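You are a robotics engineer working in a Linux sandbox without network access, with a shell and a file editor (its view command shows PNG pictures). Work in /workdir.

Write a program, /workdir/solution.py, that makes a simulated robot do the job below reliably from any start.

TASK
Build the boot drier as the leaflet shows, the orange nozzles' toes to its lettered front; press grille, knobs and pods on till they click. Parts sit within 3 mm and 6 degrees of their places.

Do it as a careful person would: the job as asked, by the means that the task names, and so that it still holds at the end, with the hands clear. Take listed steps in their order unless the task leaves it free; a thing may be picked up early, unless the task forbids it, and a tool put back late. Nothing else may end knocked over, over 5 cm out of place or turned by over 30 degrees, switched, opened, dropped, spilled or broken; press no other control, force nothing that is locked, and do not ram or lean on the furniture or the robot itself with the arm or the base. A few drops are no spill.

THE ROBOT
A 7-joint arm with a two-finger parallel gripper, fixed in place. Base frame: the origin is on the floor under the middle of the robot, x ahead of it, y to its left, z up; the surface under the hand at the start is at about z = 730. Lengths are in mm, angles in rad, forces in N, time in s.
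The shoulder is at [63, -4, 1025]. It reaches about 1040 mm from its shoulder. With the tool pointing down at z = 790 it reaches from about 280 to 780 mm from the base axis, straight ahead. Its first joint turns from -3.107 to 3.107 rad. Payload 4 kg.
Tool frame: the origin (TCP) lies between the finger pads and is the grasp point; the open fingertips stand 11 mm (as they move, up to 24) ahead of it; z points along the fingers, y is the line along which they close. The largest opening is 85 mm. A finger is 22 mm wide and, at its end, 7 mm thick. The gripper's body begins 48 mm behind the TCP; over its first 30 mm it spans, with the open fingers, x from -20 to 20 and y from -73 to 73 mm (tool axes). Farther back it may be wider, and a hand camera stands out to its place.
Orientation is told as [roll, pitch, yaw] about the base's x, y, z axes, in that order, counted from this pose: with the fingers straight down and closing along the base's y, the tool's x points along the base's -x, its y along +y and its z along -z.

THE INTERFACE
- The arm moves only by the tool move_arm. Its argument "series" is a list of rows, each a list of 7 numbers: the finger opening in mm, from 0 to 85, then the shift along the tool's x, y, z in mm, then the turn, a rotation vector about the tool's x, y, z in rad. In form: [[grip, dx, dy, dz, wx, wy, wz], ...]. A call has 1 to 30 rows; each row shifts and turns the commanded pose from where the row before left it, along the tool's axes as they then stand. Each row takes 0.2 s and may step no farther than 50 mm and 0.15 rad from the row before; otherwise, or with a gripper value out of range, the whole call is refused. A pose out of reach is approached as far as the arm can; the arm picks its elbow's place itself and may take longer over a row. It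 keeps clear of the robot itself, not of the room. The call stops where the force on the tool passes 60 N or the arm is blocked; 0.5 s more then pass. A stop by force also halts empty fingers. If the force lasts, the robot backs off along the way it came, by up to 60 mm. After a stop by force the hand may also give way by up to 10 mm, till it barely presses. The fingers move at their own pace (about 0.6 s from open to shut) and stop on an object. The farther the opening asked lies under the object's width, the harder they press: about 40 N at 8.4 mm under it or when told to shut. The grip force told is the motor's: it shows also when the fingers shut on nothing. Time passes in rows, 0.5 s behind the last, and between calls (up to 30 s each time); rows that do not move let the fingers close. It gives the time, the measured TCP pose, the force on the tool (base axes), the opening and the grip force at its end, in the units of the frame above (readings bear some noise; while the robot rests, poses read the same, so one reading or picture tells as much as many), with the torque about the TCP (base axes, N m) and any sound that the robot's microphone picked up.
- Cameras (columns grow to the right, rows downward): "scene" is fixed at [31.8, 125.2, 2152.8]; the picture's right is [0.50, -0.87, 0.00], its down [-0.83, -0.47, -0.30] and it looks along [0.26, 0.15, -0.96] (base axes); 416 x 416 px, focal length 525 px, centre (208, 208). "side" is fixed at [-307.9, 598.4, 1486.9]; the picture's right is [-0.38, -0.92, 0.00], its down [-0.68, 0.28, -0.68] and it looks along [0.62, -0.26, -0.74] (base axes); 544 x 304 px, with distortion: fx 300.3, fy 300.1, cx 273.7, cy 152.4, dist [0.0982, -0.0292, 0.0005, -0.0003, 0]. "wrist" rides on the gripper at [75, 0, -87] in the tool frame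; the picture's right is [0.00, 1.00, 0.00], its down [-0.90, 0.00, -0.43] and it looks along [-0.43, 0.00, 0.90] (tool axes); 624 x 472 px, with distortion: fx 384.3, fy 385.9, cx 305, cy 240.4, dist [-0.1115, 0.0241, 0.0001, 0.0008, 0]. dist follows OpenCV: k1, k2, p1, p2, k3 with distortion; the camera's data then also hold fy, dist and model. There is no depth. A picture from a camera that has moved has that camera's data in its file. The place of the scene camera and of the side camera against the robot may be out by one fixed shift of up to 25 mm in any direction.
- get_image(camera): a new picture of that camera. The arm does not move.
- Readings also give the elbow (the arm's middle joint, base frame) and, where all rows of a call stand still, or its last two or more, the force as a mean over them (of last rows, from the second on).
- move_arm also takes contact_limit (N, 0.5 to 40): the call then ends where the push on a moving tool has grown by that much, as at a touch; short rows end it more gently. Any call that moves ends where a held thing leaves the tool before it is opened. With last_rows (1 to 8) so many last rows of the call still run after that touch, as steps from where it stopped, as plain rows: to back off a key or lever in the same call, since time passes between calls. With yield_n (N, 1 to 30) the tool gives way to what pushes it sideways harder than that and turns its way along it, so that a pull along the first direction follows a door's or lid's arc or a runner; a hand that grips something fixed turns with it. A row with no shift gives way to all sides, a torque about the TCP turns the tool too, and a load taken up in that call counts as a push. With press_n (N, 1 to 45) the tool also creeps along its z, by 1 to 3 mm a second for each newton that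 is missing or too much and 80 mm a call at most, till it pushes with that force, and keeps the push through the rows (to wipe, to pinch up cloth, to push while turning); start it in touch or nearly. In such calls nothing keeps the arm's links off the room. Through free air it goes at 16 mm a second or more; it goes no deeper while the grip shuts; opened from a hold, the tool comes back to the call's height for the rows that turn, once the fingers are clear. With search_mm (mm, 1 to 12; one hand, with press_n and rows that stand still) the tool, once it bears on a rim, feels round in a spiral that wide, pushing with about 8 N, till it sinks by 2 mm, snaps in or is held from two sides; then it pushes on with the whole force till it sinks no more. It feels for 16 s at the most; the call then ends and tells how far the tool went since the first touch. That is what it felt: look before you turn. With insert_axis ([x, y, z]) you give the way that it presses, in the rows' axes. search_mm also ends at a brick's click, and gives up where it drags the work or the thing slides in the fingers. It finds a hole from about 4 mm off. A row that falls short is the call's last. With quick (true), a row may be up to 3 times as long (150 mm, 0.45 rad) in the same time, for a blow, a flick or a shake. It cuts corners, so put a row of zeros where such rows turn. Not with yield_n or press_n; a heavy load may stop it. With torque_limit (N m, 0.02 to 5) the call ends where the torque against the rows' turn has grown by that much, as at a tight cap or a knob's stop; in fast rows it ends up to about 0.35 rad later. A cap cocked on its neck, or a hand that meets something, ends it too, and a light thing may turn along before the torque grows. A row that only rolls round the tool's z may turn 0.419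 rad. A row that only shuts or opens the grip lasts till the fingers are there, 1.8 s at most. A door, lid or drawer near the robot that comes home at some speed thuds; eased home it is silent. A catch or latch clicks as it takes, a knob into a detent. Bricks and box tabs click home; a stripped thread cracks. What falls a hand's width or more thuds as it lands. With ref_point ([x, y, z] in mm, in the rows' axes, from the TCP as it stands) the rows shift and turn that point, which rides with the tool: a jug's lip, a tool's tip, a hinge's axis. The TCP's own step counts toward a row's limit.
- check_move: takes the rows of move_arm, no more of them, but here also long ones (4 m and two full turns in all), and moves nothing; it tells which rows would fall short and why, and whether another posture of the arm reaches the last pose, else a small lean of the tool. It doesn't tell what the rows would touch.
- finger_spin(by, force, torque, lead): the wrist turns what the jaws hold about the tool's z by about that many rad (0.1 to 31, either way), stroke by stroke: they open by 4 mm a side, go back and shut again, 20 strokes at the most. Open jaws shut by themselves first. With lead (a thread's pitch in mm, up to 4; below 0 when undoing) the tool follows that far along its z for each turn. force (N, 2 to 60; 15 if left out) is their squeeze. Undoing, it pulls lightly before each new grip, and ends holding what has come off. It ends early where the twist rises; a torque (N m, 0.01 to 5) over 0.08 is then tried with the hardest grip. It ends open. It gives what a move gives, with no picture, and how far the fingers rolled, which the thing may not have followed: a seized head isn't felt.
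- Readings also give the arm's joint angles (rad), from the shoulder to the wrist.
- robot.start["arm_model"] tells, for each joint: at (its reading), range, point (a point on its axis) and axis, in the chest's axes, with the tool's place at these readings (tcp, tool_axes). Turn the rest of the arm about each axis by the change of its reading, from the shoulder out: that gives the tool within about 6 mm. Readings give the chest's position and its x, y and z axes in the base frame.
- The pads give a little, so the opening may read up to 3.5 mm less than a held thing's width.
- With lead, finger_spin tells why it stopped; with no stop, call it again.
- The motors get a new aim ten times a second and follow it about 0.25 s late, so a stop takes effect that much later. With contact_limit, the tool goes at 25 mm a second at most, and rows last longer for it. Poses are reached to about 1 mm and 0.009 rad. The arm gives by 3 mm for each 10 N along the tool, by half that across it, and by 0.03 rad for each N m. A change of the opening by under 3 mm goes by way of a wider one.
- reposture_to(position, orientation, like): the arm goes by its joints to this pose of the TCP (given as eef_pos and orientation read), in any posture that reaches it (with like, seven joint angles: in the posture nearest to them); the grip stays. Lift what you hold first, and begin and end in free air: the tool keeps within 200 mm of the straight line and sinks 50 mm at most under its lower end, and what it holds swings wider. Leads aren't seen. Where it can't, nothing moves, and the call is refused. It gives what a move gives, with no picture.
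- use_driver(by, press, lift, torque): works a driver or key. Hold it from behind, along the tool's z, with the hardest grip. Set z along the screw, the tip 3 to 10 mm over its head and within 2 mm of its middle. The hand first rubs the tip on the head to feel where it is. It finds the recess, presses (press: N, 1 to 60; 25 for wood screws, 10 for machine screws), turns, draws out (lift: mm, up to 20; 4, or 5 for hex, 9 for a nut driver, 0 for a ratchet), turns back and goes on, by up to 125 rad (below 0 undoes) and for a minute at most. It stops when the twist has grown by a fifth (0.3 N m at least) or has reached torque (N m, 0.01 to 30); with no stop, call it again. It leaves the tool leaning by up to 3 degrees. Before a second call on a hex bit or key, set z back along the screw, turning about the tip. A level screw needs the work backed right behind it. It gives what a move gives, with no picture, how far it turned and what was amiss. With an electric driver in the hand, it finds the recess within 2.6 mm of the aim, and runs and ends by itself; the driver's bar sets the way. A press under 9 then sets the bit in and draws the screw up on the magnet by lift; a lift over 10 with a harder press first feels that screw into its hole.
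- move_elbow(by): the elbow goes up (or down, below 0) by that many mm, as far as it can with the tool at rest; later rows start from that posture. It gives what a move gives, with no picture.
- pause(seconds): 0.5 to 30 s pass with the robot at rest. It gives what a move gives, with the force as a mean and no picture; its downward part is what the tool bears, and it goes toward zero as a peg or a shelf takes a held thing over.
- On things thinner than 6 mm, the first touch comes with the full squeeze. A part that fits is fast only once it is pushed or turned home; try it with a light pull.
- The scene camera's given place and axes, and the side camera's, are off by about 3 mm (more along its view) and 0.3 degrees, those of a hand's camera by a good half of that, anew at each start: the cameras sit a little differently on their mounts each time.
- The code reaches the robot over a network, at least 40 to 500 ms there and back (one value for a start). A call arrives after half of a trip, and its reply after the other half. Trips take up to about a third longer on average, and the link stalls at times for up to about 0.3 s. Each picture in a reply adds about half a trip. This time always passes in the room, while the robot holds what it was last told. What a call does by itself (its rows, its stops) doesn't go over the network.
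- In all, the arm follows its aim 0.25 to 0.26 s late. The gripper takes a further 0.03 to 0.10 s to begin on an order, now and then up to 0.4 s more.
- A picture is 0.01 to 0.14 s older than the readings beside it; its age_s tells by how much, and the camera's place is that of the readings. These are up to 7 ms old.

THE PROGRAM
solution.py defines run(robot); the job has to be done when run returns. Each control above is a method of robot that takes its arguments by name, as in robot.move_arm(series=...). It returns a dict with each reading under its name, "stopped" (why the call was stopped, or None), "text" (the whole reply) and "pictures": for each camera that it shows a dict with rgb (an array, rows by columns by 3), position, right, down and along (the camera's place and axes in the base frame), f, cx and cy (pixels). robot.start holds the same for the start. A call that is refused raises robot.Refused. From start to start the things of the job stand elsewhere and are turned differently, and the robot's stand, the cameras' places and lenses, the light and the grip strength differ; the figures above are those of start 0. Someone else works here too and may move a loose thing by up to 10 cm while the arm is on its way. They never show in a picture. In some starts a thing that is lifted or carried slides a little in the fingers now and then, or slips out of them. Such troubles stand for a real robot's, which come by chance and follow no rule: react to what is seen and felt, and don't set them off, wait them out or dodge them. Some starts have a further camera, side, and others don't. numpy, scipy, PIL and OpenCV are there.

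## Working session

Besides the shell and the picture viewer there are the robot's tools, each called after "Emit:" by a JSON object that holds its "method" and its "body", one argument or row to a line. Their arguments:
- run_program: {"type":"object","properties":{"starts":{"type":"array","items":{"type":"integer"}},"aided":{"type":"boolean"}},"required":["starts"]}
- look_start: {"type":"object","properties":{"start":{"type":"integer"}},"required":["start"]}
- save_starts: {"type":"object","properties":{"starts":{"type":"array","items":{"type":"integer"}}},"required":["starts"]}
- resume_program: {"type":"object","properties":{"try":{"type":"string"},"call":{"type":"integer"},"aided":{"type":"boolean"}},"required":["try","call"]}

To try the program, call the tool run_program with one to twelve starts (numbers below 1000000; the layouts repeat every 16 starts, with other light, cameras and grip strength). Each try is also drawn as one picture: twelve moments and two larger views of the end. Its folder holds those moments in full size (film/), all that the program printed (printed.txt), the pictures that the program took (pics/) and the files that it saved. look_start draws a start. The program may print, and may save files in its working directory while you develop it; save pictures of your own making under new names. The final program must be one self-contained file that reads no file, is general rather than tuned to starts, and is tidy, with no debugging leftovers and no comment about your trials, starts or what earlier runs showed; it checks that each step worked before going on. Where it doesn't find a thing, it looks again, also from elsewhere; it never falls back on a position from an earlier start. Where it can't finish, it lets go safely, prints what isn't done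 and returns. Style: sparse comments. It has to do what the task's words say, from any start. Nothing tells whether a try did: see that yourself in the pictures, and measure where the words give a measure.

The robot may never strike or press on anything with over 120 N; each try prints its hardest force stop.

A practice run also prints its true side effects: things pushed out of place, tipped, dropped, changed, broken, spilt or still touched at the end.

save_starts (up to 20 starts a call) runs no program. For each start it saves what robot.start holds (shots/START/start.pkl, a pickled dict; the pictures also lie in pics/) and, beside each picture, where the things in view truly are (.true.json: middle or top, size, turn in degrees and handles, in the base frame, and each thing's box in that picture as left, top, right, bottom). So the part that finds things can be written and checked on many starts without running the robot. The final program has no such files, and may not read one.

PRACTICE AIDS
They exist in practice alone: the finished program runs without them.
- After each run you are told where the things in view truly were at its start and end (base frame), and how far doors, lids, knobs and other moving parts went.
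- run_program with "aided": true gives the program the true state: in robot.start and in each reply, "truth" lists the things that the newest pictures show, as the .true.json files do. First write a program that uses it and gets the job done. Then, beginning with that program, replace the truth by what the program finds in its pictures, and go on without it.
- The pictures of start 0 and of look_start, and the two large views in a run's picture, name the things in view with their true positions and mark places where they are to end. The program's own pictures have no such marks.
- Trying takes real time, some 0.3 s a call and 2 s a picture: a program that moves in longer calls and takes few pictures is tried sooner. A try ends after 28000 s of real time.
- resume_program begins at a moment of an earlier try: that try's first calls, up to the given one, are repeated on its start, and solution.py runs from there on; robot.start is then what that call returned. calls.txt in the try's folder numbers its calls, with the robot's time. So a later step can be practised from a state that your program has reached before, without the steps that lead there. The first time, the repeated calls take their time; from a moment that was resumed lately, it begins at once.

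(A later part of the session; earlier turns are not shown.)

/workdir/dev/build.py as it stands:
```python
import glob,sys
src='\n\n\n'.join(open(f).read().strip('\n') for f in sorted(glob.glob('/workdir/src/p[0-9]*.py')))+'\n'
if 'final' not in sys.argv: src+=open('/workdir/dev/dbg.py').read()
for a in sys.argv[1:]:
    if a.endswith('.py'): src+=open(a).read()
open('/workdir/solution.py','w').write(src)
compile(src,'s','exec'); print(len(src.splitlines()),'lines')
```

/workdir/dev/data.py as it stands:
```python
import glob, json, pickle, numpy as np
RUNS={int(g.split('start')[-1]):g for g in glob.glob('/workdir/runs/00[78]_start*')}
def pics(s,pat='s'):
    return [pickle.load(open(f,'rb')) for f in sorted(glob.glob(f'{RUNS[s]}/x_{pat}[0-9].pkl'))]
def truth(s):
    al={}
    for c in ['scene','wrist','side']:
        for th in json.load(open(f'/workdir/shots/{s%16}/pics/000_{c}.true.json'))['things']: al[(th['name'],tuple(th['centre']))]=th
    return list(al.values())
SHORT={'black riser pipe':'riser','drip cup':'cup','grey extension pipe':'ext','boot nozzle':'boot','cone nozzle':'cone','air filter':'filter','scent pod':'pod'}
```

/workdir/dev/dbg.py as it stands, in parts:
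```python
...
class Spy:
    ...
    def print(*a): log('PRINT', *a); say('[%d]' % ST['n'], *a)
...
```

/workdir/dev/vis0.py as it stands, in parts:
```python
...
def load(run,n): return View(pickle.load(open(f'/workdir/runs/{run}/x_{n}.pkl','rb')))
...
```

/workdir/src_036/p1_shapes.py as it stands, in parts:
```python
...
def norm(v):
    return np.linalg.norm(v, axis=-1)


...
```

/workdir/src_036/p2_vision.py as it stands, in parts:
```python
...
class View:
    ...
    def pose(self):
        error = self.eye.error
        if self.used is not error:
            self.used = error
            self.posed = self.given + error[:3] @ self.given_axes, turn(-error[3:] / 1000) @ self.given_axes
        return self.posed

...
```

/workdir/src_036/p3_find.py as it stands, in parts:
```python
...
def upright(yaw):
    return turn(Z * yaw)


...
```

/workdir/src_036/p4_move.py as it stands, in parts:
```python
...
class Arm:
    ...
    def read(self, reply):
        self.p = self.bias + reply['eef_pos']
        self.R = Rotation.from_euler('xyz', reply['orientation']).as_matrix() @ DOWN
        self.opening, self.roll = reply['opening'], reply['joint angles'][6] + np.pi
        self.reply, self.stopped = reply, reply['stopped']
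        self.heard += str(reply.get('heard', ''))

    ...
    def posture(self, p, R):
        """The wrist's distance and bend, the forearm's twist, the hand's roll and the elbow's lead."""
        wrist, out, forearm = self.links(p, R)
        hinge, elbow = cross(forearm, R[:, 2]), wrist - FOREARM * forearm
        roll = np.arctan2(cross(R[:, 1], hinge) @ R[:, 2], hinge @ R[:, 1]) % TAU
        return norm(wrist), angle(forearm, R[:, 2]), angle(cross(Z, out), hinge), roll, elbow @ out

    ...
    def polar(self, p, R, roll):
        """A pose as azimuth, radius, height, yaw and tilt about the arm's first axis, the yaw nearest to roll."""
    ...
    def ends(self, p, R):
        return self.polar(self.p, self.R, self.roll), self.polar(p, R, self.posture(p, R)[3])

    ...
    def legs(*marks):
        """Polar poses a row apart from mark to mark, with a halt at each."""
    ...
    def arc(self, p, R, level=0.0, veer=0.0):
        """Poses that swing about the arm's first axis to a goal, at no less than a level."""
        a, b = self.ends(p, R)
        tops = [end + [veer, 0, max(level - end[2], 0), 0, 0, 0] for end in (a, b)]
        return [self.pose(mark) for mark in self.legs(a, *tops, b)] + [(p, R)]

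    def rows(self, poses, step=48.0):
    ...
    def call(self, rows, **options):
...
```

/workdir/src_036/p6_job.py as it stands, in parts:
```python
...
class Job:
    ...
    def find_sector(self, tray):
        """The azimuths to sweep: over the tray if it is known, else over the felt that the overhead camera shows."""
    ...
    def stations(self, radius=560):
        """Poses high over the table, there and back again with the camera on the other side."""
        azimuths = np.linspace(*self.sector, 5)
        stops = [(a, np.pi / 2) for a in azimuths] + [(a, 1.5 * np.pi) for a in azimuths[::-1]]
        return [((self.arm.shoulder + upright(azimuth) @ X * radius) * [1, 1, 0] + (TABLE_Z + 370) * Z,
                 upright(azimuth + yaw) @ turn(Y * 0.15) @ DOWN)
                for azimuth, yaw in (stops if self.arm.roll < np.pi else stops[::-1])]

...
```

Emit:
{"method": "run_program", "body": {
  "starts": [72,73,74,75,76,77,78,79,80,81,82,83],
  "aided": false
}}

```text
start 72: the program ran to its end; ended at 1484 s after 843 calls; force stops 0; side effects: none; picture: runs/036_start72/film.png
truly, at the start (base frame, mm): black riser pipe middle [298.0, 636.0, 789.0], turned -45.0 degrees; drip cup middle [103.0, 400.0, 750.0], turned 114.0 degrees; black riser pipe middle [199.0, 735.0, 789.0], turned -45.0 degrees; drip cup middle [18.0, 548.0, 750.0], turned -45.0 degrees; grey extension pipe middle [252.0, 565.0, 779.0], turned -35.0 degrees; boot nozzle middle [103.0, 642.0, 775.0], turned -45.0 degrees; cone nozzle middle [190.0, 622.0, 783.0], turned -45.0 degrees; black riser pipe middle [590.0, 247.0, 789.0], turned 122.0 degrees; drip cup middle [334.0, 195.0, 750.0], turned -135.0 degrees; black riser pipe middle [785.0,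 115.0, 777.0], turned 101.0 degrees; drip cup middle [524.0, 52.0, 750.0], turned 90.0 degrees; grey extension pipe middle [833.0, 262.0, 748.0], turned 142.0 degrees; boot nozzle middle [650.0, 96.0, 775.0], turned -45.0 degrees; cone nozzle middle [629.0, 183.0, 783.0], turned -45.0 degrees; air filter middle [196.0, 456.0, 751.0], turned 140.0 degrees; scent pod middle [311.0, 352.0, 758.0], turned -114.0 degrees
truly, at the end (base frame, mm): black riser pipe middle [511.0, 405.0, 844.0], turned 143.0 degrees; drip cup middle [511.0, 406.0, 831.0], turned -58.0 degrees; black riser pipe middle [300.0, 485.0, 844.0], turned -173.0 degrees; drip cup middle [491.0, 294.0, 831.0], turned 90.0 degrees; grey extension pipe middle [412.0, 504.0, 909.0], turned 122.0 degrees; boot nozzle middle [404.0, 495.0, 960.0], turned -45.0 degrees; cone nozzle middle [300.0, 484.0, 913.0], turned 112.0 degrees; black riser pipe middle [412.0, 504.0, 844.0], turned 25.0 degrees; drip cup middle [411.0, 504.0, 831.0], turned 5.0 degrees; black riser pipe middle [491.0, 294.0, 844.0], turned -147.0 degrees; drip cup middle [299.0, 485.0, 831.0], turned -37.0 degrees; grey extension pipe middle [511.0, 406.0, 909.0], turned -37.0 degrees; boot nozzle middle [502.0, 398.0, 960.0], turned -45.0 degrees; cone nozzle middle [491.0, 294.0, 913.0], turned 128.0 degrees; air filter middle [428.0, 421.0, 806.0], turned 107.0 degrees; scent pod middle [364.0, 562.0, 813.0], turned 171.0 degrees
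filter: the fingers missed the filter
filter: it slipped out of the fingers
right boot: it slipped out of the fingers
The boot drier is built.

start 73: the program ran to its end; ended at 1131 s after 671 calls; force stops 0; side effects: none; picture: runs/036_start73/film.png
truly, at the start (base frame, mm): black riser pipe middle [168.0, 482.0, 789.0], turned 41.0 degrees; drip cup middle [226.0, 627.0, 750.0], turned 146.0 degrees; black riser pipe middle [164.0, 771.0, 789.0], turned -45.0 degrees; drip cup middle [-18.0, 583.0, 750.0], turned -45.0 degrees; grey extension pipe middle [214.0, 721.0, 779.0], turned -45.0 degrees; boot nozzle middle [68.0, 678.0, 775.0], turned -45.0 degrees; cone nozzle middle [155.0, 657.0, 783.0], turned -45.0 degrees; black riser pipe middle [726.0, 268.0, 789.0], turned -100.0 degrees; drip cup middle [248.0, 322.0, 750.0], turned 69.0 degrees; black riser pipe middle [513.0, 66.0, 789.0], turned 123.0 degrees; drip cup middle [742.0, 138.0, 738.0], turned -9.0 degrees; grey extension pipe middle [690.0, 351.0, 767.0], turned -6.0 degrees; boot nozzle middle [614.0, 131.0, 775.0], turned -45.0 degrees; cone nozzle middle [592.0, 227.0, 783.0], turned 166.0 degrees; air filter middle [140.0, 549.0, 751.0], turned -45.0 degrees; scent pod middle [214.0, 418.0, 758.0], turned -42.0 degrees
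truly, at the end (base frame, mm): black riser pipe middle [377.0, 540.0, 844.0], turned -162.0 degrees; drip cup middle [475.0, 442.0, 831.0], turned -26.0 degrees; black riser pipe middle [266.0, 520.0, 844.0], turned -157.0 degrees; drip cup middle [265.0, 520.0, 831.0], turned 128.0 degrees; grey extension pipe middle [475.0, 441.0, 909.0], turned 40.0 degrees; boot nozzle middle [369.0, 532.0, 960.0], turned -44.0 degrees; cone nozzle middle [456.0, 329.0, 913.0], turned 68.0 degrees; black riser pipe middle [476.0, 441.0, 844.0], turned 12.0 degrees; drip cup middle [376.0, 540.0, 831.0], turned 30.0 degrees; black riser pipe middle [456.0, 329.0, 844.0], turned -33.0 degrees; drip cup middle [456.0, 329.0, 831.0], turned 149.0 degrees; grey extension pipe middle [377.0, 540.0, 909.0], turned -109.0 degrees; boot nozzle middle [466.0, 433.0, 960.0], turned -45.0 degrees; cone nozzle middle [266.0, 520.0, 913.0], turned 8.0 degrees; air filter middle [392.0, 456.0, 806.0], turned -53.0 degrees; scent pod middle [329.0, 598.0, 813.0], turned -167.0 degrees
blue knob: the blue knob sits badly in the fingers
rear left cup: it slipped out of the fingers
The boot drier is built.

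start 74: the program ran to its end; ended at 1411 s after 733 calls; force stops 0; side effects: none; picture: runs/036_start74/film.png
truly, at the start (base frame, mm): black riser pipe middle [333.0, 261.0, 789.0], turned 178.0 degrees; drip cup middle [330.0, 121.0, 750.0], turned -60.0 degrees; black riser pipe middle [611.0, 479.0, 789.0], turned -90.0 degrees; drip cup middle [350.0, 475.0, 750.0], turned -90.0 degrees; grey extension pipe middle [611.0, 409.0, 779.0], turned -90.0 degrees; boot nozzle middle [477.0, 482.0, 775.0], turned -90.0 degrees; cone nozzle middle [524.0, 405.0, 783.0], turned -90.0 degrees; black riser pipe middle [731.0, -168.0, 748.0], turned 86.0 degrees; drip cup middle [388.0, -376.0, 738.0], turned 99.0 degrees; black riser pipe middle [408.0, -155.0, 789.0], turned 14.0 degrees; drip cup middle [315.0, -77.0, 750.0], turned -81.0 degrees; grey extension pipe middle [472.0, -436.0, 749.0], turned 174.0 degrees; boot nozzle middle [489.0, -279.0, 775.0], turned 83.0 degrees; cone nozzle middle [524.0, -215.0, 783.0], turned -90.0 degrees; air filter middle [544.0, 339.0, 751.0], turned 166.0 degrees; scent pod middle [411.0, 254.0, 758.0], turned -35.0 degrees
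truly, at the end (base frame, mm): black riser pipe middle [598.0, 165.0, 844.0], turned 43.0 degrees; drip cup middle [598.0, 165.0, 831.0], turned 173.0 degrees; black riser pipe middle [505.0, 230.0, 844.0], turned 158.0 degrees; drip cup middle [505.0, 229.0, 831.0], turned 83.0 degrees; grey extension pipe middle [599.0, 166.0, 909.0], turned 75.0 degrees; boot nozzle middle [586.0, 26.0, 960.0], turned -90.0 degrees; cone nozzle middle [505.0, -39.0, 913.0], turned 22.0 degrees; black riser pipe middle [506.0, -40.0, 844.0], turned 26.0 degrees; drip cup middle [506.0, -40.0, 831.0], turned 91.0 degrees; black riser pipe middle [598.0, 26.0, 844.0], turned -143.0 degrees; drip cup middle [598.0, 25.0, 831.0], turned 46.0 degrees; grey extension pipe middle [598.0, 26.0, 909.0], turned 111.0 degrees; boot nozzle middle [587.0, 166.0, 960.0], turned -90.0 degrees; cone nozzle middle [504.0, 230.0, 913.0], turned 127.0 degrees; air filter middle [550.0, 95.0, 806.0], turned -141.0 degrees; scent pod middle [605.0, 240.0, 813.0], turned -170.0 degrees
rear left cup: the fingers met something on the way to the cup
The boot drier is built.

start 75: the program ran to its end; ended at 911 s after 600 calls; force stops 0; side effects: none; picture: runs/036_start75/film.png
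truly, at the start (base frame, mm): black riser pipe middle [474.0, 360.0, 789.0], turned 85.0 degrees; drip cup middle [350.0, 27.0, 750.0], turned -159.0 degrees; black riser pipe middle [611.0, 499.0, 789.0], turned -90.0 degrees; drip cup middle [350.0, 495.0, 750.0], turned -90.0 degrees; grey extension pipe middle [611.0, 429.0, 779.0], turned -90.0 degrees; boot nozzle middle [477.0, 502.0, 775.0], turned -90.0 degrees; cone nozzle middle [524.0, 425.0, 783.0], turned -90.0 degrees; black riser pipe middle [604.0, -362.0, 777.0], turned 12.0 degrees; drip cup middle [609.0, -240.0, 750.0], turned -17.0 degrees; black riser pipe middle [469.0, -363.0, 777.0], turned -21.0 degrees; drip cup middle [378.0, -211.0, 750.0], turned -22.0 degrees; grey extension pipe middle [665.0, -363.0, 767.0], turned 165.0 degrees; boot nozzle middle [477.0, -271.0, 775.0], turned -90.0 degrees; cone nozzle middle [524.0, -195.0, 783.0], turned -90.0 degrees; air filter middle [352.0, 250.0, 751.0], turned 27.0 degrees; scent pod middle [556.0, 335.0, 758.0], turned 25.0 degrees
truly, at the end (base frame, mm): black riser pipe middle [598.0, 185.0, 844.0], turned -80.0 degrees; drip cup middle [598.0, 184.0, 831.0], turned 74.0 degrees; black riser pipe middle [598.0, 46.0, 844.0], turned -23.0 degrees; drip cup middle [505.0, -18.0, 831.0], turned 37.0 degrees; grey extension pipe middle [597.0, 185.0, 909.0], turned 90.0 degrees; boot nozzle middle [585.0, 185.0, 960.0], turned -90.0 degrees; cone nozzle middle [505.0, 250.0, 913.0], turned 83.0 degrees; black riser pipe middle [505.0, 250.0, 844.0], turned -101.0 degrees; drip cup middle [598.0, 47.0, 831.0], turned -129.0 degrees; black riser pipe middle [505.0, -19.0, 844.0], turned -179.0 degrees; drip cup middle [506.0,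 250.0, 831.0], turned -105.0 degrees; grey extension pipe middle [599.0, 46.0, 909.0], turned 67.0 degrees; boot nozzle middle [587.0, 46.0, 960.0], turned -90.0 degrees; cone nozzle middle [505.0, -19.0, 913.0], turned 98.0 degrees; air filter middle [550.0, 115.0, 806.0], turned -18.0 degrees; scent pod middle [605.0, 260.0, 813.0], turned -125.0 degrees
left boot: the boot is not where it was
The boot drier is built.

start 76: the program ran to its end; ended at 853 s after 550 calls; force stops 0; side effects: none; picture: runs/036_start76/film.png
truly, at the start (base frame, mm): black riser pipe middle [633.0, 335.0, 789.0], turned 146.0 degrees; drip cup middle [353.0, 39.0, 750.0], turned 3.0 degrees; black riser pipe middle [611.0, 479.0, 789.0], turned -90.0 degrees; drip cup middle [378.0, 253.0, 750.0], turned 93.0 degrees; grey extension pipe middle [611.0, 409.0, 779.0], turned -90.0 degrees; boot nozzle middle [477.0, 482.0, 775.0], turned -90.0 degrees; cone nozzle middle [524.0, 405.0, 783.0], turned -90.0 degrees; black riser pipe middle [628.0, -157.0, 789.0], turned -165.0 degrees; drip cup middle [305.0, -189.0, 750.0], turned -114.0 degrees; black riser pipe middle [584.0, -256.0, 789.0], turned 88.0 degrees; drip cup middle [493.0, -288.0, 750.0], turned -80.0 degrees; grey extension pipe middle [341.0, -35.0, 779.0], turned -59.0 degrees; boot nozzle middle [465.0, -386.0, 763.0], turned -62.0 degrees; cone nozzle middle [524.0, -215.0, 783.0], turned -90.0 degrees; air filter middle [416.0, 329.0, 751.0], turned 135.0 degrees; scent pod middle [348.0, 114.0, 758.0], turned -176.0 degrees
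truly, at the end (base frame, mm): black riser pipe middle [598.0, 165.0, 844.0], turned -94.0 degrees; drip cup middle [598.0, 164.0, 831.0], turned -139.0 degrees; black riser pipe middle [505.0, -40.0, 844.0], turned -67.0 degrees; drip cup middle [598.0, 26.0, 831.0], turned -111.0 degrees; grey extension pipe middle [598.0, 26.0, 909.0], turned 82.0 degrees; boot nozzle middle [586.0, 164.0, 960.0], turned -90.0 degrees; cone nozzle middle [505.0, 229.0, 913.0], turned 67.0 degrees; black riser pipe middle [598.0, 26.0, 844.0], turned 38.0 degrees; drip cup middle [506.0, 229.0, 831.0], turned -151.0 degrees; black riser pipe middle [505.0, 230.0, 844.0], turned -39.0 degrees; drip cup middle [505.0, -39.0, 831.0], turned 93.0 degrees; grey extension pipe middle [598.0, 165.0, 909.0], turned 166.0 degrees; boot nozzle middle [586.0, 27.0, 960.0], turned -90.0 degrees; cone nozzle middle [505.0, -39.0, 913.0], turned 98.0 degrees; air filter middle [550.0, 95.0, 806.0], turned 105.0 degrees; scent pod middle [605.0, 240.0, 813.0], turned 124.0 degrees
The boot drier is built.

start 77: the program ran to its end; ended at 1081 s after 643 calls; force stops 0; side effects: none; picture: runs/036_start77/film.png
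truly, at the start (base frame, mm): black riser pipe middle [310.0, 613.0, 789.0], turned 60.0 degrees; drip cup middle [180.0, 427.0, 750.0], turned -141.0 degrees; black riser pipe middle [199.0, 735.0, 789.0], turned -45.0 degrees; drip cup middle [18.0, 548.0, 750.0], turned -45.0 degrees; grey extension pipe middle [257.0, 407.0, 779.0], turned -140.0 degrees; boot nozzle middle [103.0, 642.0, 775.0], turned -45.0 degrees; cone nozzle middle [190.0, 622.0, 783.0], turned -45.0 degrees; black riser pipe middle [467.0, 65.0, 789.0], turned 131.0 degrees; drip cup middle [550.0, 216.0, 750.0], turned -154.0 degrees; black riser pipe middle [820.0, 235.0, 777.0], turned -28.0 degrees; drip cup middle [544.0, 38.0, 750.0], turned 81.0 degrees; grey extension pipe middle [646.0, 93.0, 779.0], turned -38.0 degrees; boot nozzle middle [732.0, 153.0, 775.0], turned 144.0 degrees; cone nozzle middle [688.0, 214.0, 783.0], turned 33.0 degrees; air filter middle [219.0, 524.0, 751.0], turned -163.0 degrees; scent pod middle [275.0, 576.0, 758.0], turned 124.0 degrees
truly, at the end (base frame, mm): black riser pipe middle [412.0, 505.0, 844.0], turned 8.0 degrees; drip cup middle [510.0, 406.0, 831.0], turned 50.0 degrees; black riser pipe middle [300.0, 485.0, 844.0], turned 170.0 degrees; drip cup middle [491.0, 294.0, 831.0], turned 83.0 degrees; grey extension pipe middle [412.0, 505.0, 909.0], turned -43.0 degrees; boot nozzle middle [404.0, 496.0, 960.0], turned -45.0 degrees; cone nozzle middle [300.0, 485.0, 913.0], turned 113.0 degrees; black riser pipe middle [511.0, 406.0, 844.0], turned 34.0 degrees; drip cup middle [412.0, 505.0, 831.0], turned 168.0 degrees; black riser pipe middle [491.0, 294.0, 844.0], turned 70.0 degrees; drip cup middle [300.0, 485.0, 831.0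], turned -46.0 degrees; grey extension pipe middle [511.0, 406.0, 909.0], turned -135.0 degrees; boot nozzle middle [502.0, 398.0, 960.0], turned -45.0 degrees; cone nozzle middle [491.0, 293.0, 913.0], turned -155.0 degrees; air filter middle [428.0, 421.0, 806.0], turned -80.0 degrees; scent pod middle [364.0, 562.0, 813.0], turned -148.0 degrees
rear left riser: it slipped out of the fingers
The boot drier is built.

start 78: the program ran to its end; ended at 1049 s after 674 calls; force stops 0; side effects: none; picture: runs/036_start78/film.png
truly, at the start (base frame, mm): black riser pipe middle [611.0, 239.0, 789.0], turned -90.0 degrees; drip cup middle [340.0, 50.0, 750.0], turned -1.0 degrees; black riser pipe middle [611.0, 379.0, 789.0], turned -90.0 degrees; drip cup middle [325.0, 127.0, 750.0], turned 94.0 degrees; grey extension pipe middle [611.0, 309.0, 779.0], turned -90.0 degrees; boot nozzle middle [477.0, 382.0, 775.0], turned -90.0 degrees; cone nozzle middle [524.0, 305.0, 783.0], turned -90.0 degrees; black riser pipe middle [422.0, -31.0, 789.0], turned -109.0 degrees; drip cup middle [382.0, -166.0, 750.0], turned 28.0 degrees; black riser pipe middle [394.0, -482.0, 777.0], turned -167.0 degrees; drip cup middle [309.0, -476.0, 738.0], turned -90.0 degrees; grey extension pipe middle [464.0, -314.0, 779.0], turned 116.0 degrees; boot nozzle middle [573.0, -469.0, 763.0], turned 106.0 degrees; cone nozzle middle [547.0, -322.0, 783.0], turned 63.0 degrees; air filter middle [425.0, 171.0, 751.0], turned 77.0 degrees; scent pod middle [542.0, 252.0, 758.0], turned -163.0 degrees
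truly, at the end (base frame, mm): black riser pipe middle [598.0, -75.0, 844.0], turned 83.0 degrees; drip cup middle [598.0, 64.0, 831.0], turned -158.0 degrees; black riser pipe middle [505.0, 130.0, 844.0], turned 51.0 degrees; drip cup middle [506.0, 129.0, 831.0], turned 4.0 degrees; grey extension pipe middle [598.0, 65.0, 909.0], turned 23.0 degrees; boot nozzle middle [587.0, 65.0, 960.0], turned -90.0 degrees; cone nozzle middle [505.0, 129.0, 913.0], turned 68.0 degrees; black riser pipe middle [598.0, 65.0, 844.0], turned 168.0 degrees; drip cup middle [599.0, -74.0, 831.0], turned -129.0 degrees; black riser pipe middle [506.0, -140.0, 844.0], turned 35.0 degrees; drip cup middle [505.0, -140.0, 831.0], turned 113.0 degrees; grey extension pipe middle [598.0, -75.0, 909.0], turned -12.0 degrees; boot nozzle middle [586.0, -75.0, 960.0], turned -90.0 degrees; cone nozzle middle [506.0, -140.0, 913.0], turned -127.0 degrees; air filter middle [550.0, -5.0, 806.0], turned 152.0 degrees; scent pod middle [605.0, 140.0, 813.0], turned -29.0 degrees
right boot: the boot is not where it was
right boot: there is no clear way
right boot: there is no clear way
right boot: there is no clear way
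The boot drier is built.

start 79: the program ran to its end; ended at 1319 s after 707 calls; force stops 0; side effects: none; picture: runs/036_start79/film.png
truly, at the start (base frame, mm): black riser pipe middle [585.0, 319.0, 789.0], turned -134.0 degrees; drip cup middle [304.0, 57.0, 750.0], turned 136.0 degrees; black riser pipe middle [561.0, 479.0, 789.0], turned -90.0 degrees; drip cup middle [300.0, 475.0, 750.0], turned -90.0 degrees; grey extension pipe middle [561.0, 409.0, 779.0], turned -90.0 degrees; boot nozzle middle [427.0, 482.0, 775.0], turned -90.0 degrees; cone nozzle middle [477.0, 307.0, 783.0], turned 89.0 degrees; black riser pipe middle [691.0, -252.0, 748.0], turned 93.0 degrees; drip cup middle [278.0, -101.0, 750.0], turned -119.0 degrees; black riser pipe middle [529.0, -370.0, 777.0], turned 97.0 degrees; drip cup middle [328.0, -300.0, 750.0], turned 96.0 degrees; grey extension pipe middle [645.0, -171.0, 767.0], turned -86.0 degrees; boot nozzle middle [450.0, -371.0, 763.0], turned 168.0 degrees; cone nozzle middle [474.0, -215.0, 783.0], turned -90.0 degrees; air filter middle [285.0, 210.0, 751.0], turned -22.0 degrees; scent pod middle [352.0, 313.0, 758.0], turned 91.0 degrees
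truly, at the end (base frame, mm): black riser pipe middle [548.0, 165.0, 844.0], turned -14.0 degrees; drip cup middle [548.0, 164.0, 831.0], turned 9.0 degrees; black riser pipe middle [548.0, 26.0, 844.0], turned 83.0 degrees; drip cup middle [455.0, 230.0, 831.0], turned 82.0 degrees; grey extension pipe middle [548.0, 26.0, 909.0], turned 53.0 degrees; boot nozzle middle [536.0, 164.0, 960.0], turned -90.0 degrees; cone nozzle middle [455.0, 229.0, 913.0], turned -69.0 degrees; black riser pipe middle [455.0, -39.0, 844.0], turned -82.0 degrees; drip cup middle [548.0, 27.0, 831.0], turned 23.0 degrees; black riser pipe middle [455.0, 230.0, 844.0], turned -30.0 degrees; drip cup middle [455.0, -39.0, 831.0], turned -107.0 degrees; grey extension pipe middle [548.0, 164.0, 909.0], turned 139.0 degrees; boot nozzle middle [537.0, 26.0, 960.0], turned -90.0 degrees; cone nozzle middle [456.0, -39.0, 913.0], turned 97.0 degrees; air filter middle [500.0, 94.0, 806.0], turned -7.0 degrees; scent pod middle [555.0, 240.0, 813.0], turned -29.0 degrees
The boot drier is built.

start 80: the program ran to its end; ended at 1299 s after 795 calls; force stops 0; side effects: none; picture: runs/036_start80/film.png
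truly, at the start (base frame, mm): black riser pipe middle [256.0, 576.0, 789.0], turned 63.0 degrees; drip cup middle [117.0, 449.0, 750.0], turned -45.0 degrees; black riser pipe middle [202.0, 408.0, 789.0], turned -126.0 degrees; drip cup middle [18.0, 548.0, 750.0], turned -45.0 degrees; grey extension pipe middle [249.0, 686.0, 779.0], turned -45.0 degrees; boot nozzle middle [103.0, 642.0, 775.0], turned -45.0 degrees; cone nozzle middle [190.0, 622.0, 783.0], turned -45.0 degrees; black riser pipe middle [663.0, 304.0, 789.0], turned -65.0 degrees; drip cup middle [403.0, 110.0, 750.0], turned -11.0 degrees; black riser pipe middle [762.0, 298.0, 777.0], turned -171.0 degrees; drip cup middle [532.0, 62.0, 750.0], turned -115.0 degrees; grey extension pipe middle [370.0, 291.0, 779.0], turned -100.0 degrees; boot nozzle middle [650.0, 96.0, 775.0], turned -45.0 degrees; cone nozzle middle [629.0, 183.0, 783.0], turned -45.0 degrees; air filter middle [175.0, 513.0, 751.0], turned -45.0 degrees; scent pod middle [260.0, 348.0, 758.0], turned -124.0 degrees
truly, at the end (base frame, mm): black riser pipe middle [413.0, 505.0, 844.0], turned -169.0 degrees; drip cup middle [511.0, 405.0, 831.0], turned 143.0 degrees; black riser pipe middle [511.0, 405.0, 844.0], turned 4.0 degrees; drip cup middle [492.0, 293.0, 831.0], turned 82.0 degrees; grey extension pipe middle [510.0, 405.0, 909.0], turned 157.0 degrees; boot nozzle middle [404.0, 497.0, 960.0], turned -45.0 degrees; cone nozzle middle [301.0, 484.0, 913.0], turned 113.0 degrees; black riser pipe middle [492.0, 294.0, 844.0], turned 174.0 degrees; drip cup middle [413.0, 505.0, 831.0], turned 11.0 degrees; black riser pipe middle [301.0, 485.0, 844.0], turned 166.0 degrees; drip cup middle [300.0, 484.0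, 831.0], turned 111.0 degrees; grey extension pipe middle [412.0, 505.0, 909.0], turned 121.0 degrees; boot nozzle middle [501.0, 397.0, 960.0], turned -45.0 degrees; cone nozzle middle [492.0, 294.0, 913.0], turned 128.0 degrees; air filter middle [428.0, 422.0, 806.0], turned -30.0 degrees; scent pod middle [365.0, 563.0, 813.0], turned 131.0 degrees
rear left riser: it did not go home
rear left riser: something is in the way
front left riser: it slipped out of the fingers
The boot drier is built.

start 81: the program ran to its end; ended at 1 s after 2 calls; force stops 0; side effects: none; picture: runs/036_start81/film.png
truly, at the start (base frame, mm): black riser pipe middle [199.0, 661.0, 789.0], turned 50.0 degrees; drip cup middle [97.0, 455.0, 750.0], turned -63.0 degrees; black riser pipe middle [129.0, 806.0, 789.0], turned -45.0 degrees; drip cup middle [-53.0, 619.0, 750.0], turned -45.0 degrees; grey extension pipe middle [178.0, 757.0, 779.0], turned -45.0 degrees; boot nozzle middle [32.0, 713.0, 775.0], turned -45.0 degrees; cone nozzle middle [120.0, 692.0, 783.0], turned -45.0 degrees; black riser pipe middle [334.0, 308.0, 789.0], turned 133.0 degrees; drip cup middle [402.0, 134.0, 750.0], turned 64.0 degrees; black riser pipe middle [751.0, 315.0, 777.0], turned -180.0 degrees; drip cup middle [569.0, 26.0, 738.0], turned 178.0 degrees; grey extension pipe middle [607.0, 327.0, 779.0], turned 0.0 degrees; boot nozzle middle [582.0, 148.0, 775.0], turned 47.0 degrees; cone nozzle middle [494.0, 296.0, 783.0], turned -35.0 degrees; air filter middle [10.0, 471.0, 747.0], turned -23.0 degrees; scent pod middle [194.0, 445.0, 758.0], turned -40.0 degrees
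truly, at the end (base frame, mm): black riser pipe middle [199.0, 661.0, 789.0], turned 50.0 degrees; drip cup middle [97.0, 455.0, 750.0], turned -63.0 degrees; black riser pipe middle [129.0, 806.0, 789.0], turned -45.0 degrees; drip cup middle [-53.0, 619.0, 750.0], turned -45.0 degrees; grey extension pipe middle [178.0, 757.0, 779.0], turned -45.0 degrees; boot nozzle middle [32.0, 713.0, 775.0], turned -45.0 degrees; cone nozzle middle [120.0, 692.0, 783.0], turned -45.0 degrees; black riser pipe middle [334.0, 308.0, 789.0], turned 133.0 degrees; drip cup middle [402.0, 134.0, 750.0], turned 64.0 degrees; black riser pipe middle [751.0, 315.0, 777.0], turned -180.0 degrees; drip cup middle [569.0, 26.0, 738.0], turned 178.0 degrees; grey extension pipe middle [607.0, 327.0, 779.0], turned 0.0 degrees; boot nozzle middle [582.0, 148.0, 775.0], turned 47.0 degrees; cone nozzle middle [494.0, 296.0, 783.0], turned -35.0 degrees; air filter middle [10.0, 471.0, 747.0], turned -23.0 degrees; scent pod middle [194.0, 445.0, 758.0], turned -40.0 degrees
Stopped: the arm fell short
Not done: blue knob, red knob, filter, left pod, right pod, grille, rear left riser, rear right riser, front left riser, front right riser, rear left cup, rear right cup, front left cup, front right cup, left extension, right extension, left cone, right cone, left boot, right boot.

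start 82: the program ran to its end; ended at 947 s after 608 calls; force stops 0; side effects: none; picture: runs/036_start82/film.png
truly, at the start (base frame, mm): black riser pipe middle [290.0, 573.0, 789.0], turned -40.0 degrees; drip cup middle [176.0, 342.0, 750.0], turned 161.0 degrees; black riser pipe middle [235.0, 700.0, 789.0], turned -45.0 degrees; drip cup middle [53.0, 513.0, 750.0], turned -45.0 degrees; grey extension pipe middle [276.0, 390.0, 779.0], turned 138.0 degrees; boot nozzle middle [138.0, 607.0, 775.0], turned -45.0 degrees; cone nozzle middle [226.0, 586.0, 783.0], turned -45.0 degrees; black riser pipe middle [530.0, 86.0, 789.0], turned 115.0 degrees; drip cup middle [648.0, -95.0, 738.0], turned 127.0 degrees; black riser pipe middle [504.0, 6.0, 789.0], turned -170.0 degrees; drip cup middle [561.0, 164.0, 750.0], turned -140.0 degrees; grey extension pipe middle [452.0, 100.0, 779.0], turned 98.0 degrees; boot nozzle middle [714.0, 160.0, 775.0], turned -49.0 degrees; cone nozzle middle [634.0, 203.0, 783.0], turned -173.0 degrees; air filter middle [266.0, 305.0, 751.0], turned 106.0 degrees; scent pod middle [146.0, 407.0, 758.0], turned 136.0 degrees
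truly, at the end (base frame, mm): black riser pipe middle [447.0, 468.0, 844.0], turned -105.0 degrees; drip cup middle [546.0, 370.0, 831.0], turned 3.0 degrees; black riser pipe middle [526.0, 258.0, 844.0], turned 23.0 degrees; drip cup middle [336.0, 449.0, 831.0], turned 22.0 degrees; grey extension pipe middle [447.0, 468.0, 909.0], turned -125.0 degrees; boot nozzle middle [538.0, 362.0, 960.0], turned -45.0 degrees; cone nozzle middle [526.0, 258.0, 913.0], turned 68.0 degrees; black riser pipe middle [547.0, 370.0, 844.0], turned -27.0 degrees; drip cup middle [526.0, 259.0, 831.0], turned -60.0 degrees; black riser pipe middle [336.0, 449.0, 844.0], turned -71.0 degrees; drip cup middle [447.0, 468.0, 831.0], turned -177.0 degrees; grey extension pipe middle [547.0, 370.0, 909.0], turned 0.0 degrees; boot nozzle middle [439.0, 459.0, 960.0], turned -44.0 degrees; cone nozzle middle [336.0, 450.0, 913.0], turned 60.0 degrees; air filter middle [464.0, 385.0, 806.0], turned 151.0 degrees; scent pod middle [604.0, 322.0, 813.0], turned -58.0 degrees
front left cup: it slipped out of the fingers
The boot drier is built.

start 83: the program ran to its end; ended at 1044 s after 638 calls; force stops 0; side effects: none; picture: runs/036_start83/film.png
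truly, at the start (base frame, mm): black riser pipe middle [590.0, 242.0, 789.0], turned -22.0 degrees; drip cup middle [350.0, 235.0, 750.0], turned -90.0 degrees; black riser pipe middle [611.0, 379.0, 789.0], turned -90.0 degrees; drip cup middle [350.0, 375.0, 750.0], turned -90.0 degrees; grey extension pipe middle [405.0, 75.0, 779.0], turned 110.0 degrees; boot nozzle middle [477.0, 382.0, 775.0], turned -90.0 degrees; cone nozzle middle [524.0, 305.0, 783.0], turned -90.0 degrees; black riser pipe middle [655.0, -266.0, 789.0], turned -122.0 degrees; drip cup middle [323.0, -17.0, 750.0], turned 93.0 degrees; black riser pipe middle [308.0, -313.0, 789.0], turned -103.0 degrees; drip cup middle [350.0, -385.0, 750.0], turned -90.0 degrees; grey extension pipe middle [722.0, -371.0, 749.0], turned 93.0 degrees; boot nozzle middle [493.0, -460.0, 763.0], turned 145.0 degrees; cone nozzle middle [533.0, -310.0, 783.0], turned -33.0 degrees; air filter middle [337.0, 61.0, 751.0], turned -4.0 degrees; scent pod middle [289.0, 92.0, 746.0], turned -131.0 degrees
truly, at the end (base frame, mm): black riser pipe middle [598.0, 65.0, 844.0], turned 165.0 degrees; drip cup middle [597.0, -74.0, 831.0], turned 53.0 degrees; black riser pipe middle [505.0, 130.0, 844.0], turned 68.0 degrees; drip cup middle [506.0, -140.0, 831.0], turned 38.0 degrees; grey extension pipe middle [598.0, 65.0, 909.0], turned -77.0 degrees; boot nozzle middle [586.0, 65.0, 960.0], turned -90.0 degrees; cone nozzle middle [506.0, -140.0, 913.0], turned 23.0 degrees; black riser pipe middle [598.0, -74.0, 844.0], turned -84.0 degrees; drip cup middle [598.0, 64.0, 831.0], turned -20.0 degrees; black riser pipe middle [505.0, -140.0, 844.0], turned 131.0 degrees; drip cup middle [504.0, 130.0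, 831.0], turned 143.0 degrees; grey extension pipe middle [597.0, -74.0, 909.0], turned -85.0 degrees; boot nozzle middle [585.0, -74.0, 960.0], turned -90.0 degrees; cone nozzle middle [504.0, 130.0, 913.0], turned -175.0 degrees; air filter middle [549.0, -4.0, 806.0], turned -79.0 degrees; scent pod middle [605.0, 140.0, 813.0], turned 102.0 degrees
The boot drier is built.
```

```bash
cd /workdir
cat runs/036_start81/calls.txt; ls runs/036_start81/pics; cat runs/036_start81/pics/000_wrist.json
```

```text
1 0.1 s get_image
2 0.9 s move_arm
000_scene.json
000_scene.png
000_side.json
000_side.png
000_wrist.json
000_wrist.png
001_scene.json
001_scene.png
{"position": [-74.5, 377.1, 1159.6], "right": [0.0008, 1.0, -0.0011], "down": [0.903, -0.0003, 0.4297], "along": [0.4297, -0.0013, -0.903], "f": 384.3, "cx": 305.0, "cy": 240.4, "fy": 385.9, "dist": [-0.1115, 0.0241, 0.0001, 0.0008, 0], "model": "radial", "age_s": 0.028}
```

Emit:
{"method": "save_starts", "body": {
  "starts": [81]
}}

```text
shots/81: start.pkl, pics/000_scene.true.json, pics/000_wrist.true.json, pics/000_side.true.json
```

```bash
cd /workdir/dev; cat > t73.py <<'E'
from h import *
class Rb: pass
for s in sys.argv[1:]:
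    r=Rb(); r.start=pickle.load(open(f'../shots/{s}/start.pkl','rb')); r.get_image=lambda camera: r.start
    j=Job(r); arm=j.arm; j.sector=j.find_sector(None)
    print(s,arm.p,r.start['orientation'],r.start['joint angles'],'roll',arm.roll,'model',arm.posture(arm.p,arm.R),'sector',j.sector)
    p,R=j.stations()[0]; print(' station',p,arm.posture(p,R)); a,b=arm.ends(p,R); print(' ',a,b,len(arm.arc(p,R)),len(arm.rows(arm.arc(p,R))))
E
python t73.py 81
```

```text
81 [   0.   376.3 1073. ] [0.0, 0.0, 0.0] [1.721, 0.171, -0.005, 1.581, 0.0, 1.389, 1.415] roll 4.556592653589793 model (np.float64(522.96934900623), np.float64(1.3903024326225113), np.float64(0.0), np.float64(4.554531885353687), np.float64(71.84341817926358)) sector [0.32 1.59]
 station [ 591.64  175.66 1100.  ] (np.float64(679.3051617187155), np.float64(1.7211311880542073), np.float64(0.15120384555004177), np.float64(4.773042831424795), np.float64(250.66977305508013))
  [   1.73  381.04 1073.      4.55    0.      0.  ] [   0.32  560.   1100.      4.71    0.15   -0.  ] 22 22
```

```bash
cd /workdir; cat > dev/x_exp.py <<'E'

def run(robot):
    j = Job(robot); arm = j.arm; j.sector = j.find_sector(None); p, R = j.stations()[0]
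    for k in range(3):
        rows = arm.rows(arm.arc(p, R))[:30]
        print(np.round(rows[:2], 2)); print('CHECK', robot.check_move(series=rows)['text'][:500])
        arm.call(rows); print('MOVE', arm.stopped, '|', arm.reply['text'][:700], list(arm.reply))
        if norm(arm.p - p) < 15: break
E
python dev/build.py dev/x_exp.py
```

```text
2044 lines
```

Emit:
{"method": "run_program", "body": {
  "starts": [81],
  "aided": true
}}

```text
start 81: the program ran to its end; ended at 3 s after 7 calls; force stops 0; side effects: none; picture: runs/038_start81/film.png
truly, at the start (base frame, mm): black riser pipe middle [199.0, 661.0, 789.0], turned 50.0 degrees; drip cup middle [97.0, 455.0, 750.0], turned -63.0 degrees; black riser pipe middle [129.0, 806.0, 789.0], turned -45.0 degrees; drip cup middle [-53.0, 619.0, 750.0], turned -45.0 degrees; grey extension pipe middle [178.0, 757.0, 779.0], turned -45.0 degrees; boot nozzle middle [32.0, 713.0, 775.0], turned -45.0 degrees; cone nozzle middle [120.0, 692.0, 783.0], turned -45.0 degrees; black riser pipe middle [334.0, 308.0, 789.0], turned 133.0 degrees; drip cup middle [402.0, 134.0, 750.0], turned 64.0 degrees; black riser pipe middle [751.0, 315.0, 777.0], turned -180.0 degrees; drip cup middle [569.0, 26.0, 738.0], turned 178.0 degrees; grey extension pipe middle [607.0, 327.0, 779.0], turned 0.0 degrees; boot nozzle middle [582.0, 148.0, 775.0], turned 47.0 degrees; cone nozzle middle [494.0, 296.0, 783.0], turned -35.0 degrees; air filter middle [10.0, 471.0, 747.0], turned -23.0 degrees; scent pod middle [194.0, 445.0, 758.0], turned -40.0 degrees
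truly, at the end (base frame, mm): black riser pipe middle [199.0, 661.0, 789.0], turned 50.0 degrees; drip cup middle [97.0, 455.0, 750.0], turned -63.0 degrees; black riser pipe middle [129.0, 806.0, 789.0], turned -45.0 degrees; drip cup middle [-53.0, 619.0, 750.0], turned -45.0 degrees; grey extension pipe middle [178.0, 757.0, 779.0], turned -45.0 degrees; boot nozzle middle [32.0, 713.0, 775.0], turned -45.0 degrees; cone nozzle middle [120.0, 692.0, 783.0], turned -45.0 degrees; black riser pipe middle [334.0, 308.0, 789.0], turned 133.0 degrees; drip cup middle [402.0, 134.0, 750.0], turned 64.0 degrees; black riser pipe middle [751.0, 315.0, 777.0], turned -180.0 degrees; drip cup middle [569.0, 26.0, 738.0], turned 178.0 degrees; grey extension pipe middle [607.0, 327.0, 779.0], turned 0.0 degrees; boot nozzle middle [582.0, 148.0, 775.0], turned 47.0 degrees; cone nozzle middle [494.0, 296.0, 783.0], turned -35.0 degrees; air filter middle [10.0, 471.0, 747.0], turned -23.0 degrees; scent pod middle [194.0, 445.0, 758.0], turned -40.0 degrees
oment', 'opening', 'finger_force', 'joint angles', 'elbow', 'out of reach, approached as far as the arm can', "joints allow a turn about the tool's z of", 'chest position', 'chest axes', 'truth', 'pictures']
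[[ 85.   -25.86  12.2   -1.35   0.     0.01   0.06]
 [ 85.   -26.57  12.06  -1.56   0.     0.01   0.06]]
CHECK would fall short: row 1, 2, 3, 4, 5, 6, 7, 8, 9, 10, 11, 12, 13, 14, 15, 16, 17, 18, 19, 20 (row 1: the arm would meet the robot's body; short by 29.0 mm and 0.07 rad; another posture of the arm reaches the last pose)
MOVE None | t: 2.0
eef_pos: [-0.0, 376.3, 1073.0]
orientation: [0.0, 0.0, 0.0]
ft_force: [-1.0, -1.4, -0.1]
moment: [-0.02, 0.0, 0.01]
opening: 85.3
finger_force: 0.1
joint angles: [1.721, 0.171, -0.005, 1.581, 0.0, 1.389, 1.415]
elbow: [55.7, 70.9, 1438.6]
out of reach, approached as far as the arm can: row 1 (row 1: the arm would meet the robot's body; short by 29.0 mm and 0.07 rad)
joints allow a turn about the tool's z of: [0.349, 0.0]
chest position: [-0.1, 0.0, 1024.8]
chest axes: [[1.0, 0.0, 0.0], [0.0, 1.0, 0.0], [0.0, 0.0, 1.0]] ['stopped', 'text', 't', 'eef_pos', 'orientation', 'ft_force', 'moment', 'opening', 'finger_force', 'joint angles', 'elbow', 'out of reach, approached as far as the arm can', "joints allow a turn about the tool's z of", 'chest position', 'chest axes', 'truth', 'pictures']
[[ 85.   -25.86  12.2   -1.35   0.     0.01   0.06]
 [ 85.   -26.57  12.06  -1.56   0.     0.01   0.06]]
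CHECK would fall short: row 1, 2, 3, 4, 5, 6, 7, 8, 9, 10, 11, 12, 13, 14, 15, 16, 17, 18, 19, 20 (row 1: the arm would meet the robot's body; short by 29.0 mm and 0.07 rad; another posture of the arm reaches the last pose)
MOVE None | t: 2.9
eef_pos: [-0.0, 376.3, 1073.0]
orientation: [0.0, 0.0, 0.0]
ft_force: [-0.3, -0.2, 0.4]
moment: [0.01, 0.05, -0.02]
opening: 85.3
finger_force: 0.1
joint angles: [1.721, 0.171, -0.005, 1.581, 0.0, 1.389, 1.415]
elbow: [55.7, 70.9, 1438.6]
out of reach, approached as far as the arm can: row 1 (row 1: the arm would meet the robot's body; short by 29.0 mm and 0.07 rad)
joints allow a turn about the tool's z of: [0.349, 0.0]
chest position: [-0.1, 0.0, 1024.8]
chest axes: [[1.0, 0.0, 0.0], [0.0, 1.0, 0.0], [0.0, 0.0, 1.0]] ['stopped', 'text', 't', 'eef_pos', 'orientation', 'ft_force', 'moment', 'opening', 'finger_force', 'joint angles', 'elbow', 'out of reach, approached as far as the arm can', "joints allow a turn about the tool's z of", 'chest position', 'chest axes', 'truth', 'pictures']
```

```bash
cd /workdir; python - <<'E'
import pickle,glob,numpy as np
rows=[]
for f in glob.glob('shots/*/start.pkl'):
    s=pickle.load(open(f,'rb')); rows.append((s['joint angles'][0],int(f.split('/')[1]),s['eef_pos'],s['orientation'],s['elbow'],s['joint angles'],s['chest position']))
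rows.sort(reverse=True); print(len(rows))
for r in rows[:14]+rows[-3:]: print(r[1],r[1]%16,*r[2:])
E
cat > dev/x_exp.py <<'E'

def run(robot):
    j = Job(robot); arm = j.arm; j.sector = j.find_sector(None); p, R = j.stations()[0]
    def ck(name, poses): print(name, '->', robot.check_move(series=arm.rows(poses)[:30])['text'][:150].replace('\n', '|'))
    for name, d in dict(x=X, mx=-X, y=Y, my=-Y, z=Z, mz=-Z).items():
        ck(name, [(arm.p + 40 * d, arm.R)])
    a = arm.polar(arm.p, arm.R, arm.roll)
    ck('swing', [arm.pose(m) for m in arm.legs(a, a - [0.5, 0, 0, 0, 0, 0])])
    ck('roll+', [(arm.p, arm.R @ upright(0.1))]); ck('roll-', [(arm.p, arm.R @ upright(-0.1))])
    try:
        arm.read(robot.move_elbow(by=-20)); print('ELBOW', arm.reply['elbow'], arm.reply['joint angles'], arm.reply['text'][-330:-120].replace('\n', '|'))
    except robot.Refused as e: print('refused', e)
    ck('arc', arm.arc(p, R))
E
python dev/build.py dev/x_exp.py
```

```text
77
1029 5 [459.3, -22.2, 1093.2] [0.0, -0.001, 0.0] [228.8, -226.9, 1338.9] [2.175, -0.747, 1.365, 1.497, 0.745, 1.765, 2.436] [0.1, 0.1, 1024.8]
1011 3 [459.1, -29.2, 1052.8] [0.0, -0.002, 0.0] [227.2, -237.7, 1325.3] [2.143, -0.778, 1.401, 1.606, 0.77, 1.663, 2.423] [-0.1, 0.0, 1024.8]
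81 1 [-0.0, 376.3, 1073.0] [0.0, 0.0, 0.0] [55.7, 70.9, 1438.6] [1.721, 0.171, -0.005, 1.581, 0.0, 1.389, 1.415] [-0.1, 0.0, 1024.8]
1028 4 [6.2, 376.2, 1110.5] [0.0, 0.0, 0.0] [58.8, 63.9, 1440.4] [1.691, 0.159, -0.021, 1.478, 0.003, 1.504, 1.428] [0.0, -0.1, 1024.9]
6 6 [17.8, 459.5, 1010.0] [0.0, 0.0, 0.0] [48.3, 163.4, 1412.2] [1.66, 0.394, 0.0, 1.48, 0.0, 1.267, 1.482] [0.1, -0.1, 1024.9]
1049 9 [-17.5, 426.9, 1019.0] [0.0, 0.0, 0.0] [57.0, 135.2, 1421.0] [1.611, 0.333, -0.188, 1.548, 0.065, 1.264, 1.333] [-0.2, 0.0, 1024.6]
1053 13 [62.9, 455.4, 1052.9] [0.002, -0.002, 0.0] [63.5, 144.9, 1419.8] [1.585, 0.353, 0.031, 1.401, -0.009, 1.386, 1.588] [0.2, 0.1, 1024.8]
1021 13 [72.4, 453.8, 1044.0] [0.0, 0.0, 0.0] [74.1, 146.8, 1416.8] [1.539, 0.356, 0.0, 1.426, 0.0, 1.36, 1.6] [-0.2, -0.1, 1024.8]
1 1 [64.5, 425.5, 1035.1] [0.0, 0.0, 0.0] [67.3, 121.5, 1425.0] [1.539, 0.295, -0.024, 1.543, 0.007, 1.304, 1.578] [-0.1, 0.1, 1024.7]
1037 13 [87.0, 366.0, 1089.5] [0.0, 0.0, 0.0] [71.5, 56.1, 1443.5] [1.494, 0.133, 0.002, 1.574, 0.0, 1.435, 1.649] [-0.0, 0.1, 1025.0]
4 4 [93.1, 450.2, 1010.7] [0.0, 0.0, 0.0] [82.0, 151.4, 1419.0] [1.452, 0.374, -0.061, 1.511, 0.023, 1.258, 1.625] [-0.0, -0.1, 1024.6]
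9 9 [120.1, 356.7, 1090.6] [0.0, 0.0, 0.0] [73.9, 48.8, 1446.8] [1.395, 0.119, -0.007, 1.587, 0.0, 1.436, 1.74] [0.0, -0.0, 1024.9]
1008 0 [174.0, 425.5, 1058.4] [0.0, 0.0, 0.0] [99.6, 125.4, 1425.0] [1.316, 0.318, 0.014, 1.435, -0.003, 1.389, 1.84] [0.1, 0.1, 1024.9]
1033 9 [181.0, 422.7, 1045.7] [0.0, 0.0, 0.0] [104.0, 125.3, 1426.2] [1.292, 0.321, 0.003, 1.47, -0.002, 1.351, 1.854] [0.1, -0.2, 1024.9]
1045 5 [344.6, -313.0, 1093.0] [0.0, 0.0, 0.0] [138.7, -75.4, 1433.2] [-0.745, 0.262, 0.122, 1.401, -0.031, 1.48, -2.274] [0.1, -0.2, 1024.9]
5 5 [330.9, -319.3, 1076.1] [0.0, 0.0, 0.0] [126.5, -82.3, 1432.8] [-0.846, 0.258, 0.033, 1.459, -0.009, 1.424, -2.262] [-0.1, 0.1, 1024.6]
1022 14 [458.2, -63.5, 1043.5] [0.0, 0.0, 0.0] [268.9, 189.8, 1340.3] [-2.452, -0.717, -1.482, 1.566, -0.716, 1.632, -2.197] [0.2, -0.1, 1024.8]
2049 lines
```

Emit:
{"method": "run_program", "body": {
  "starts": [81],
  "aided": true
}}

```text
start 81: the program ran to its end; ended at 2 s after 12 calls; force stops 0; side effects: none; picture: runs/039_start81/film.png
truly, at the start (base frame, mm): black riser pipe middle [199.0, 661.0, 789.0], turned 50.0 degrees; drip cup middle [97.0, 455.0, 750.0], turned -63.0 degrees; black riser pipe middle [129.0, 806.0, 789.0], turned -45.0 degrees; drip cup middle [-53.0, 619.0, 750.0], turned -45.0 degrees; grey extension pipe middle [178.0, 757.0, 779.0], turned -45.0 degrees; boot nozzle middle [32.0, 713.0, 775.0], turned -45.0 degrees; cone nozzle middle [120.0, 692.0, 783.0], turned -45.0 degrees; black riser pipe middle [334.0, 308.0, 789.0], turned 133.0 degrees; drip cup middle [402.0, 134.0, 750.0], turned 64.0 degrees; black riser pipe middle [751.0, 315.0, 777.0], turned -180.0 degrees; drip cup middle [569.0, 26.0, 738.0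], turned 178.0 degrees; grey extension pipe middle [607.0, 327.0, 779.0], turned 0.0 degrees; boot nozzle middle [582.0, 148.0, 775.0], turned 47.0 degrees; cone nozzle middle [494.0, 296.0, 783.0], turned -35.0 degrees; air filter middle [10.0, 471.0, 747.0], turned -23.0 degrees; scent pod middle [194.0, 445.0, 758.0], turned -40.0 degrees
truly, at the end (base frame, mm): black riser pipe middle [199.0, 661.0, 789.0], turned 50.0 degrees; drip cup middle [97.0, 455.0, 750.0], turned -63.0 degrees; black riser pipe middle [129.0, 806.0, 789.0], turned -45.0 degrees; drip cup middle [-53.0, 619.0, 750.0], turned -45.0 degrees; grey extension pipe middle [178.0, 757.0, 779.0], turned -45.0 degrees; boot nozzle middle [32.0, 713.0, 775.0], turned -45.0 degrees; cone nozzle middle [120.0, 692.0, 783.0], turned -45.0 degrees; black riser pipe middle [334.0, 308.0, 789.0], turned 133.0 degrees; drip cup middle [402.0, 134.0, 750.0], turned 64.0 degrees; black riser pipe middle [751.0, 315.0, 777.0], turned -180.0 degrees; drip cup middle [569.0, 26.0, 738.0], turned 178.0 degrees; grey extension pipe middle [607.0, 327.0, 779.0], turned 0.0 degrees; boot nozzle middle [582.0, 148.0, 775.0], turned 47.0 degrees; cone nozzle middle [494.0, 296.0, 783.0], turned -35.0 degrees; air filter middle [10.0, 471.0, 747.0], turned -23.0 degrees; scent pod middle [194.0, 445.0, 758.0], turned -40.0 degrees
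x -> would fall short: row 1 (row 1: the arm would meet the robot's body; short by 20.0 mm and 0.0 rad; another posture of the arm reaches the last pose)
mx -> would fall short: row 1 (row 1: the arm would meet the robot's body; short by 37.0 mm and 0.0 rad; another posture of the arm reaches the last pose)
y -> would fall short: row 1 (row 1: the arm would meet the robot's body; short by 16.0 mm and 0.0 rad; another posture of the arm reaches the last pose)
my -> every row is in reach
z -> would fall short: row 1 (row 1: the arm would meet the robot's body; short by 40.0 mm and 0.0 rad; another posture of the arm reaches the last pose)
mz -> every row is in reach
swing -> every row is in reach
roll+ -> every row is in reach
roll- -> every row is in reach
ELBOW [55.7, 70.9, 1438.6] [1.721, 0.171, -0.005, 1.581, 0.0, 1.389, 1.415] s: [-0.0, 376.3, 1073.0]|orientation: [0.0, 0.0, 0.0]|ft_force: [0.2, -0.2, 0.5]|moment: [0.0, -0.02, 0.01]|opening: 85.3|finger_force: 0.1|joint angles: [1.721, 0.171, -0.005, 1.581, 0.0, 1.389, 1.415]|elbow: 
arc -> would fall short: row 1, 2, 3, 4, 5, 6, 7, 8, 9, 10, 11, 12, 13, 14, 15, 16, 17, 18, 19, 20 (row 1: the arm would meet the robot's body; short by 29.0
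```

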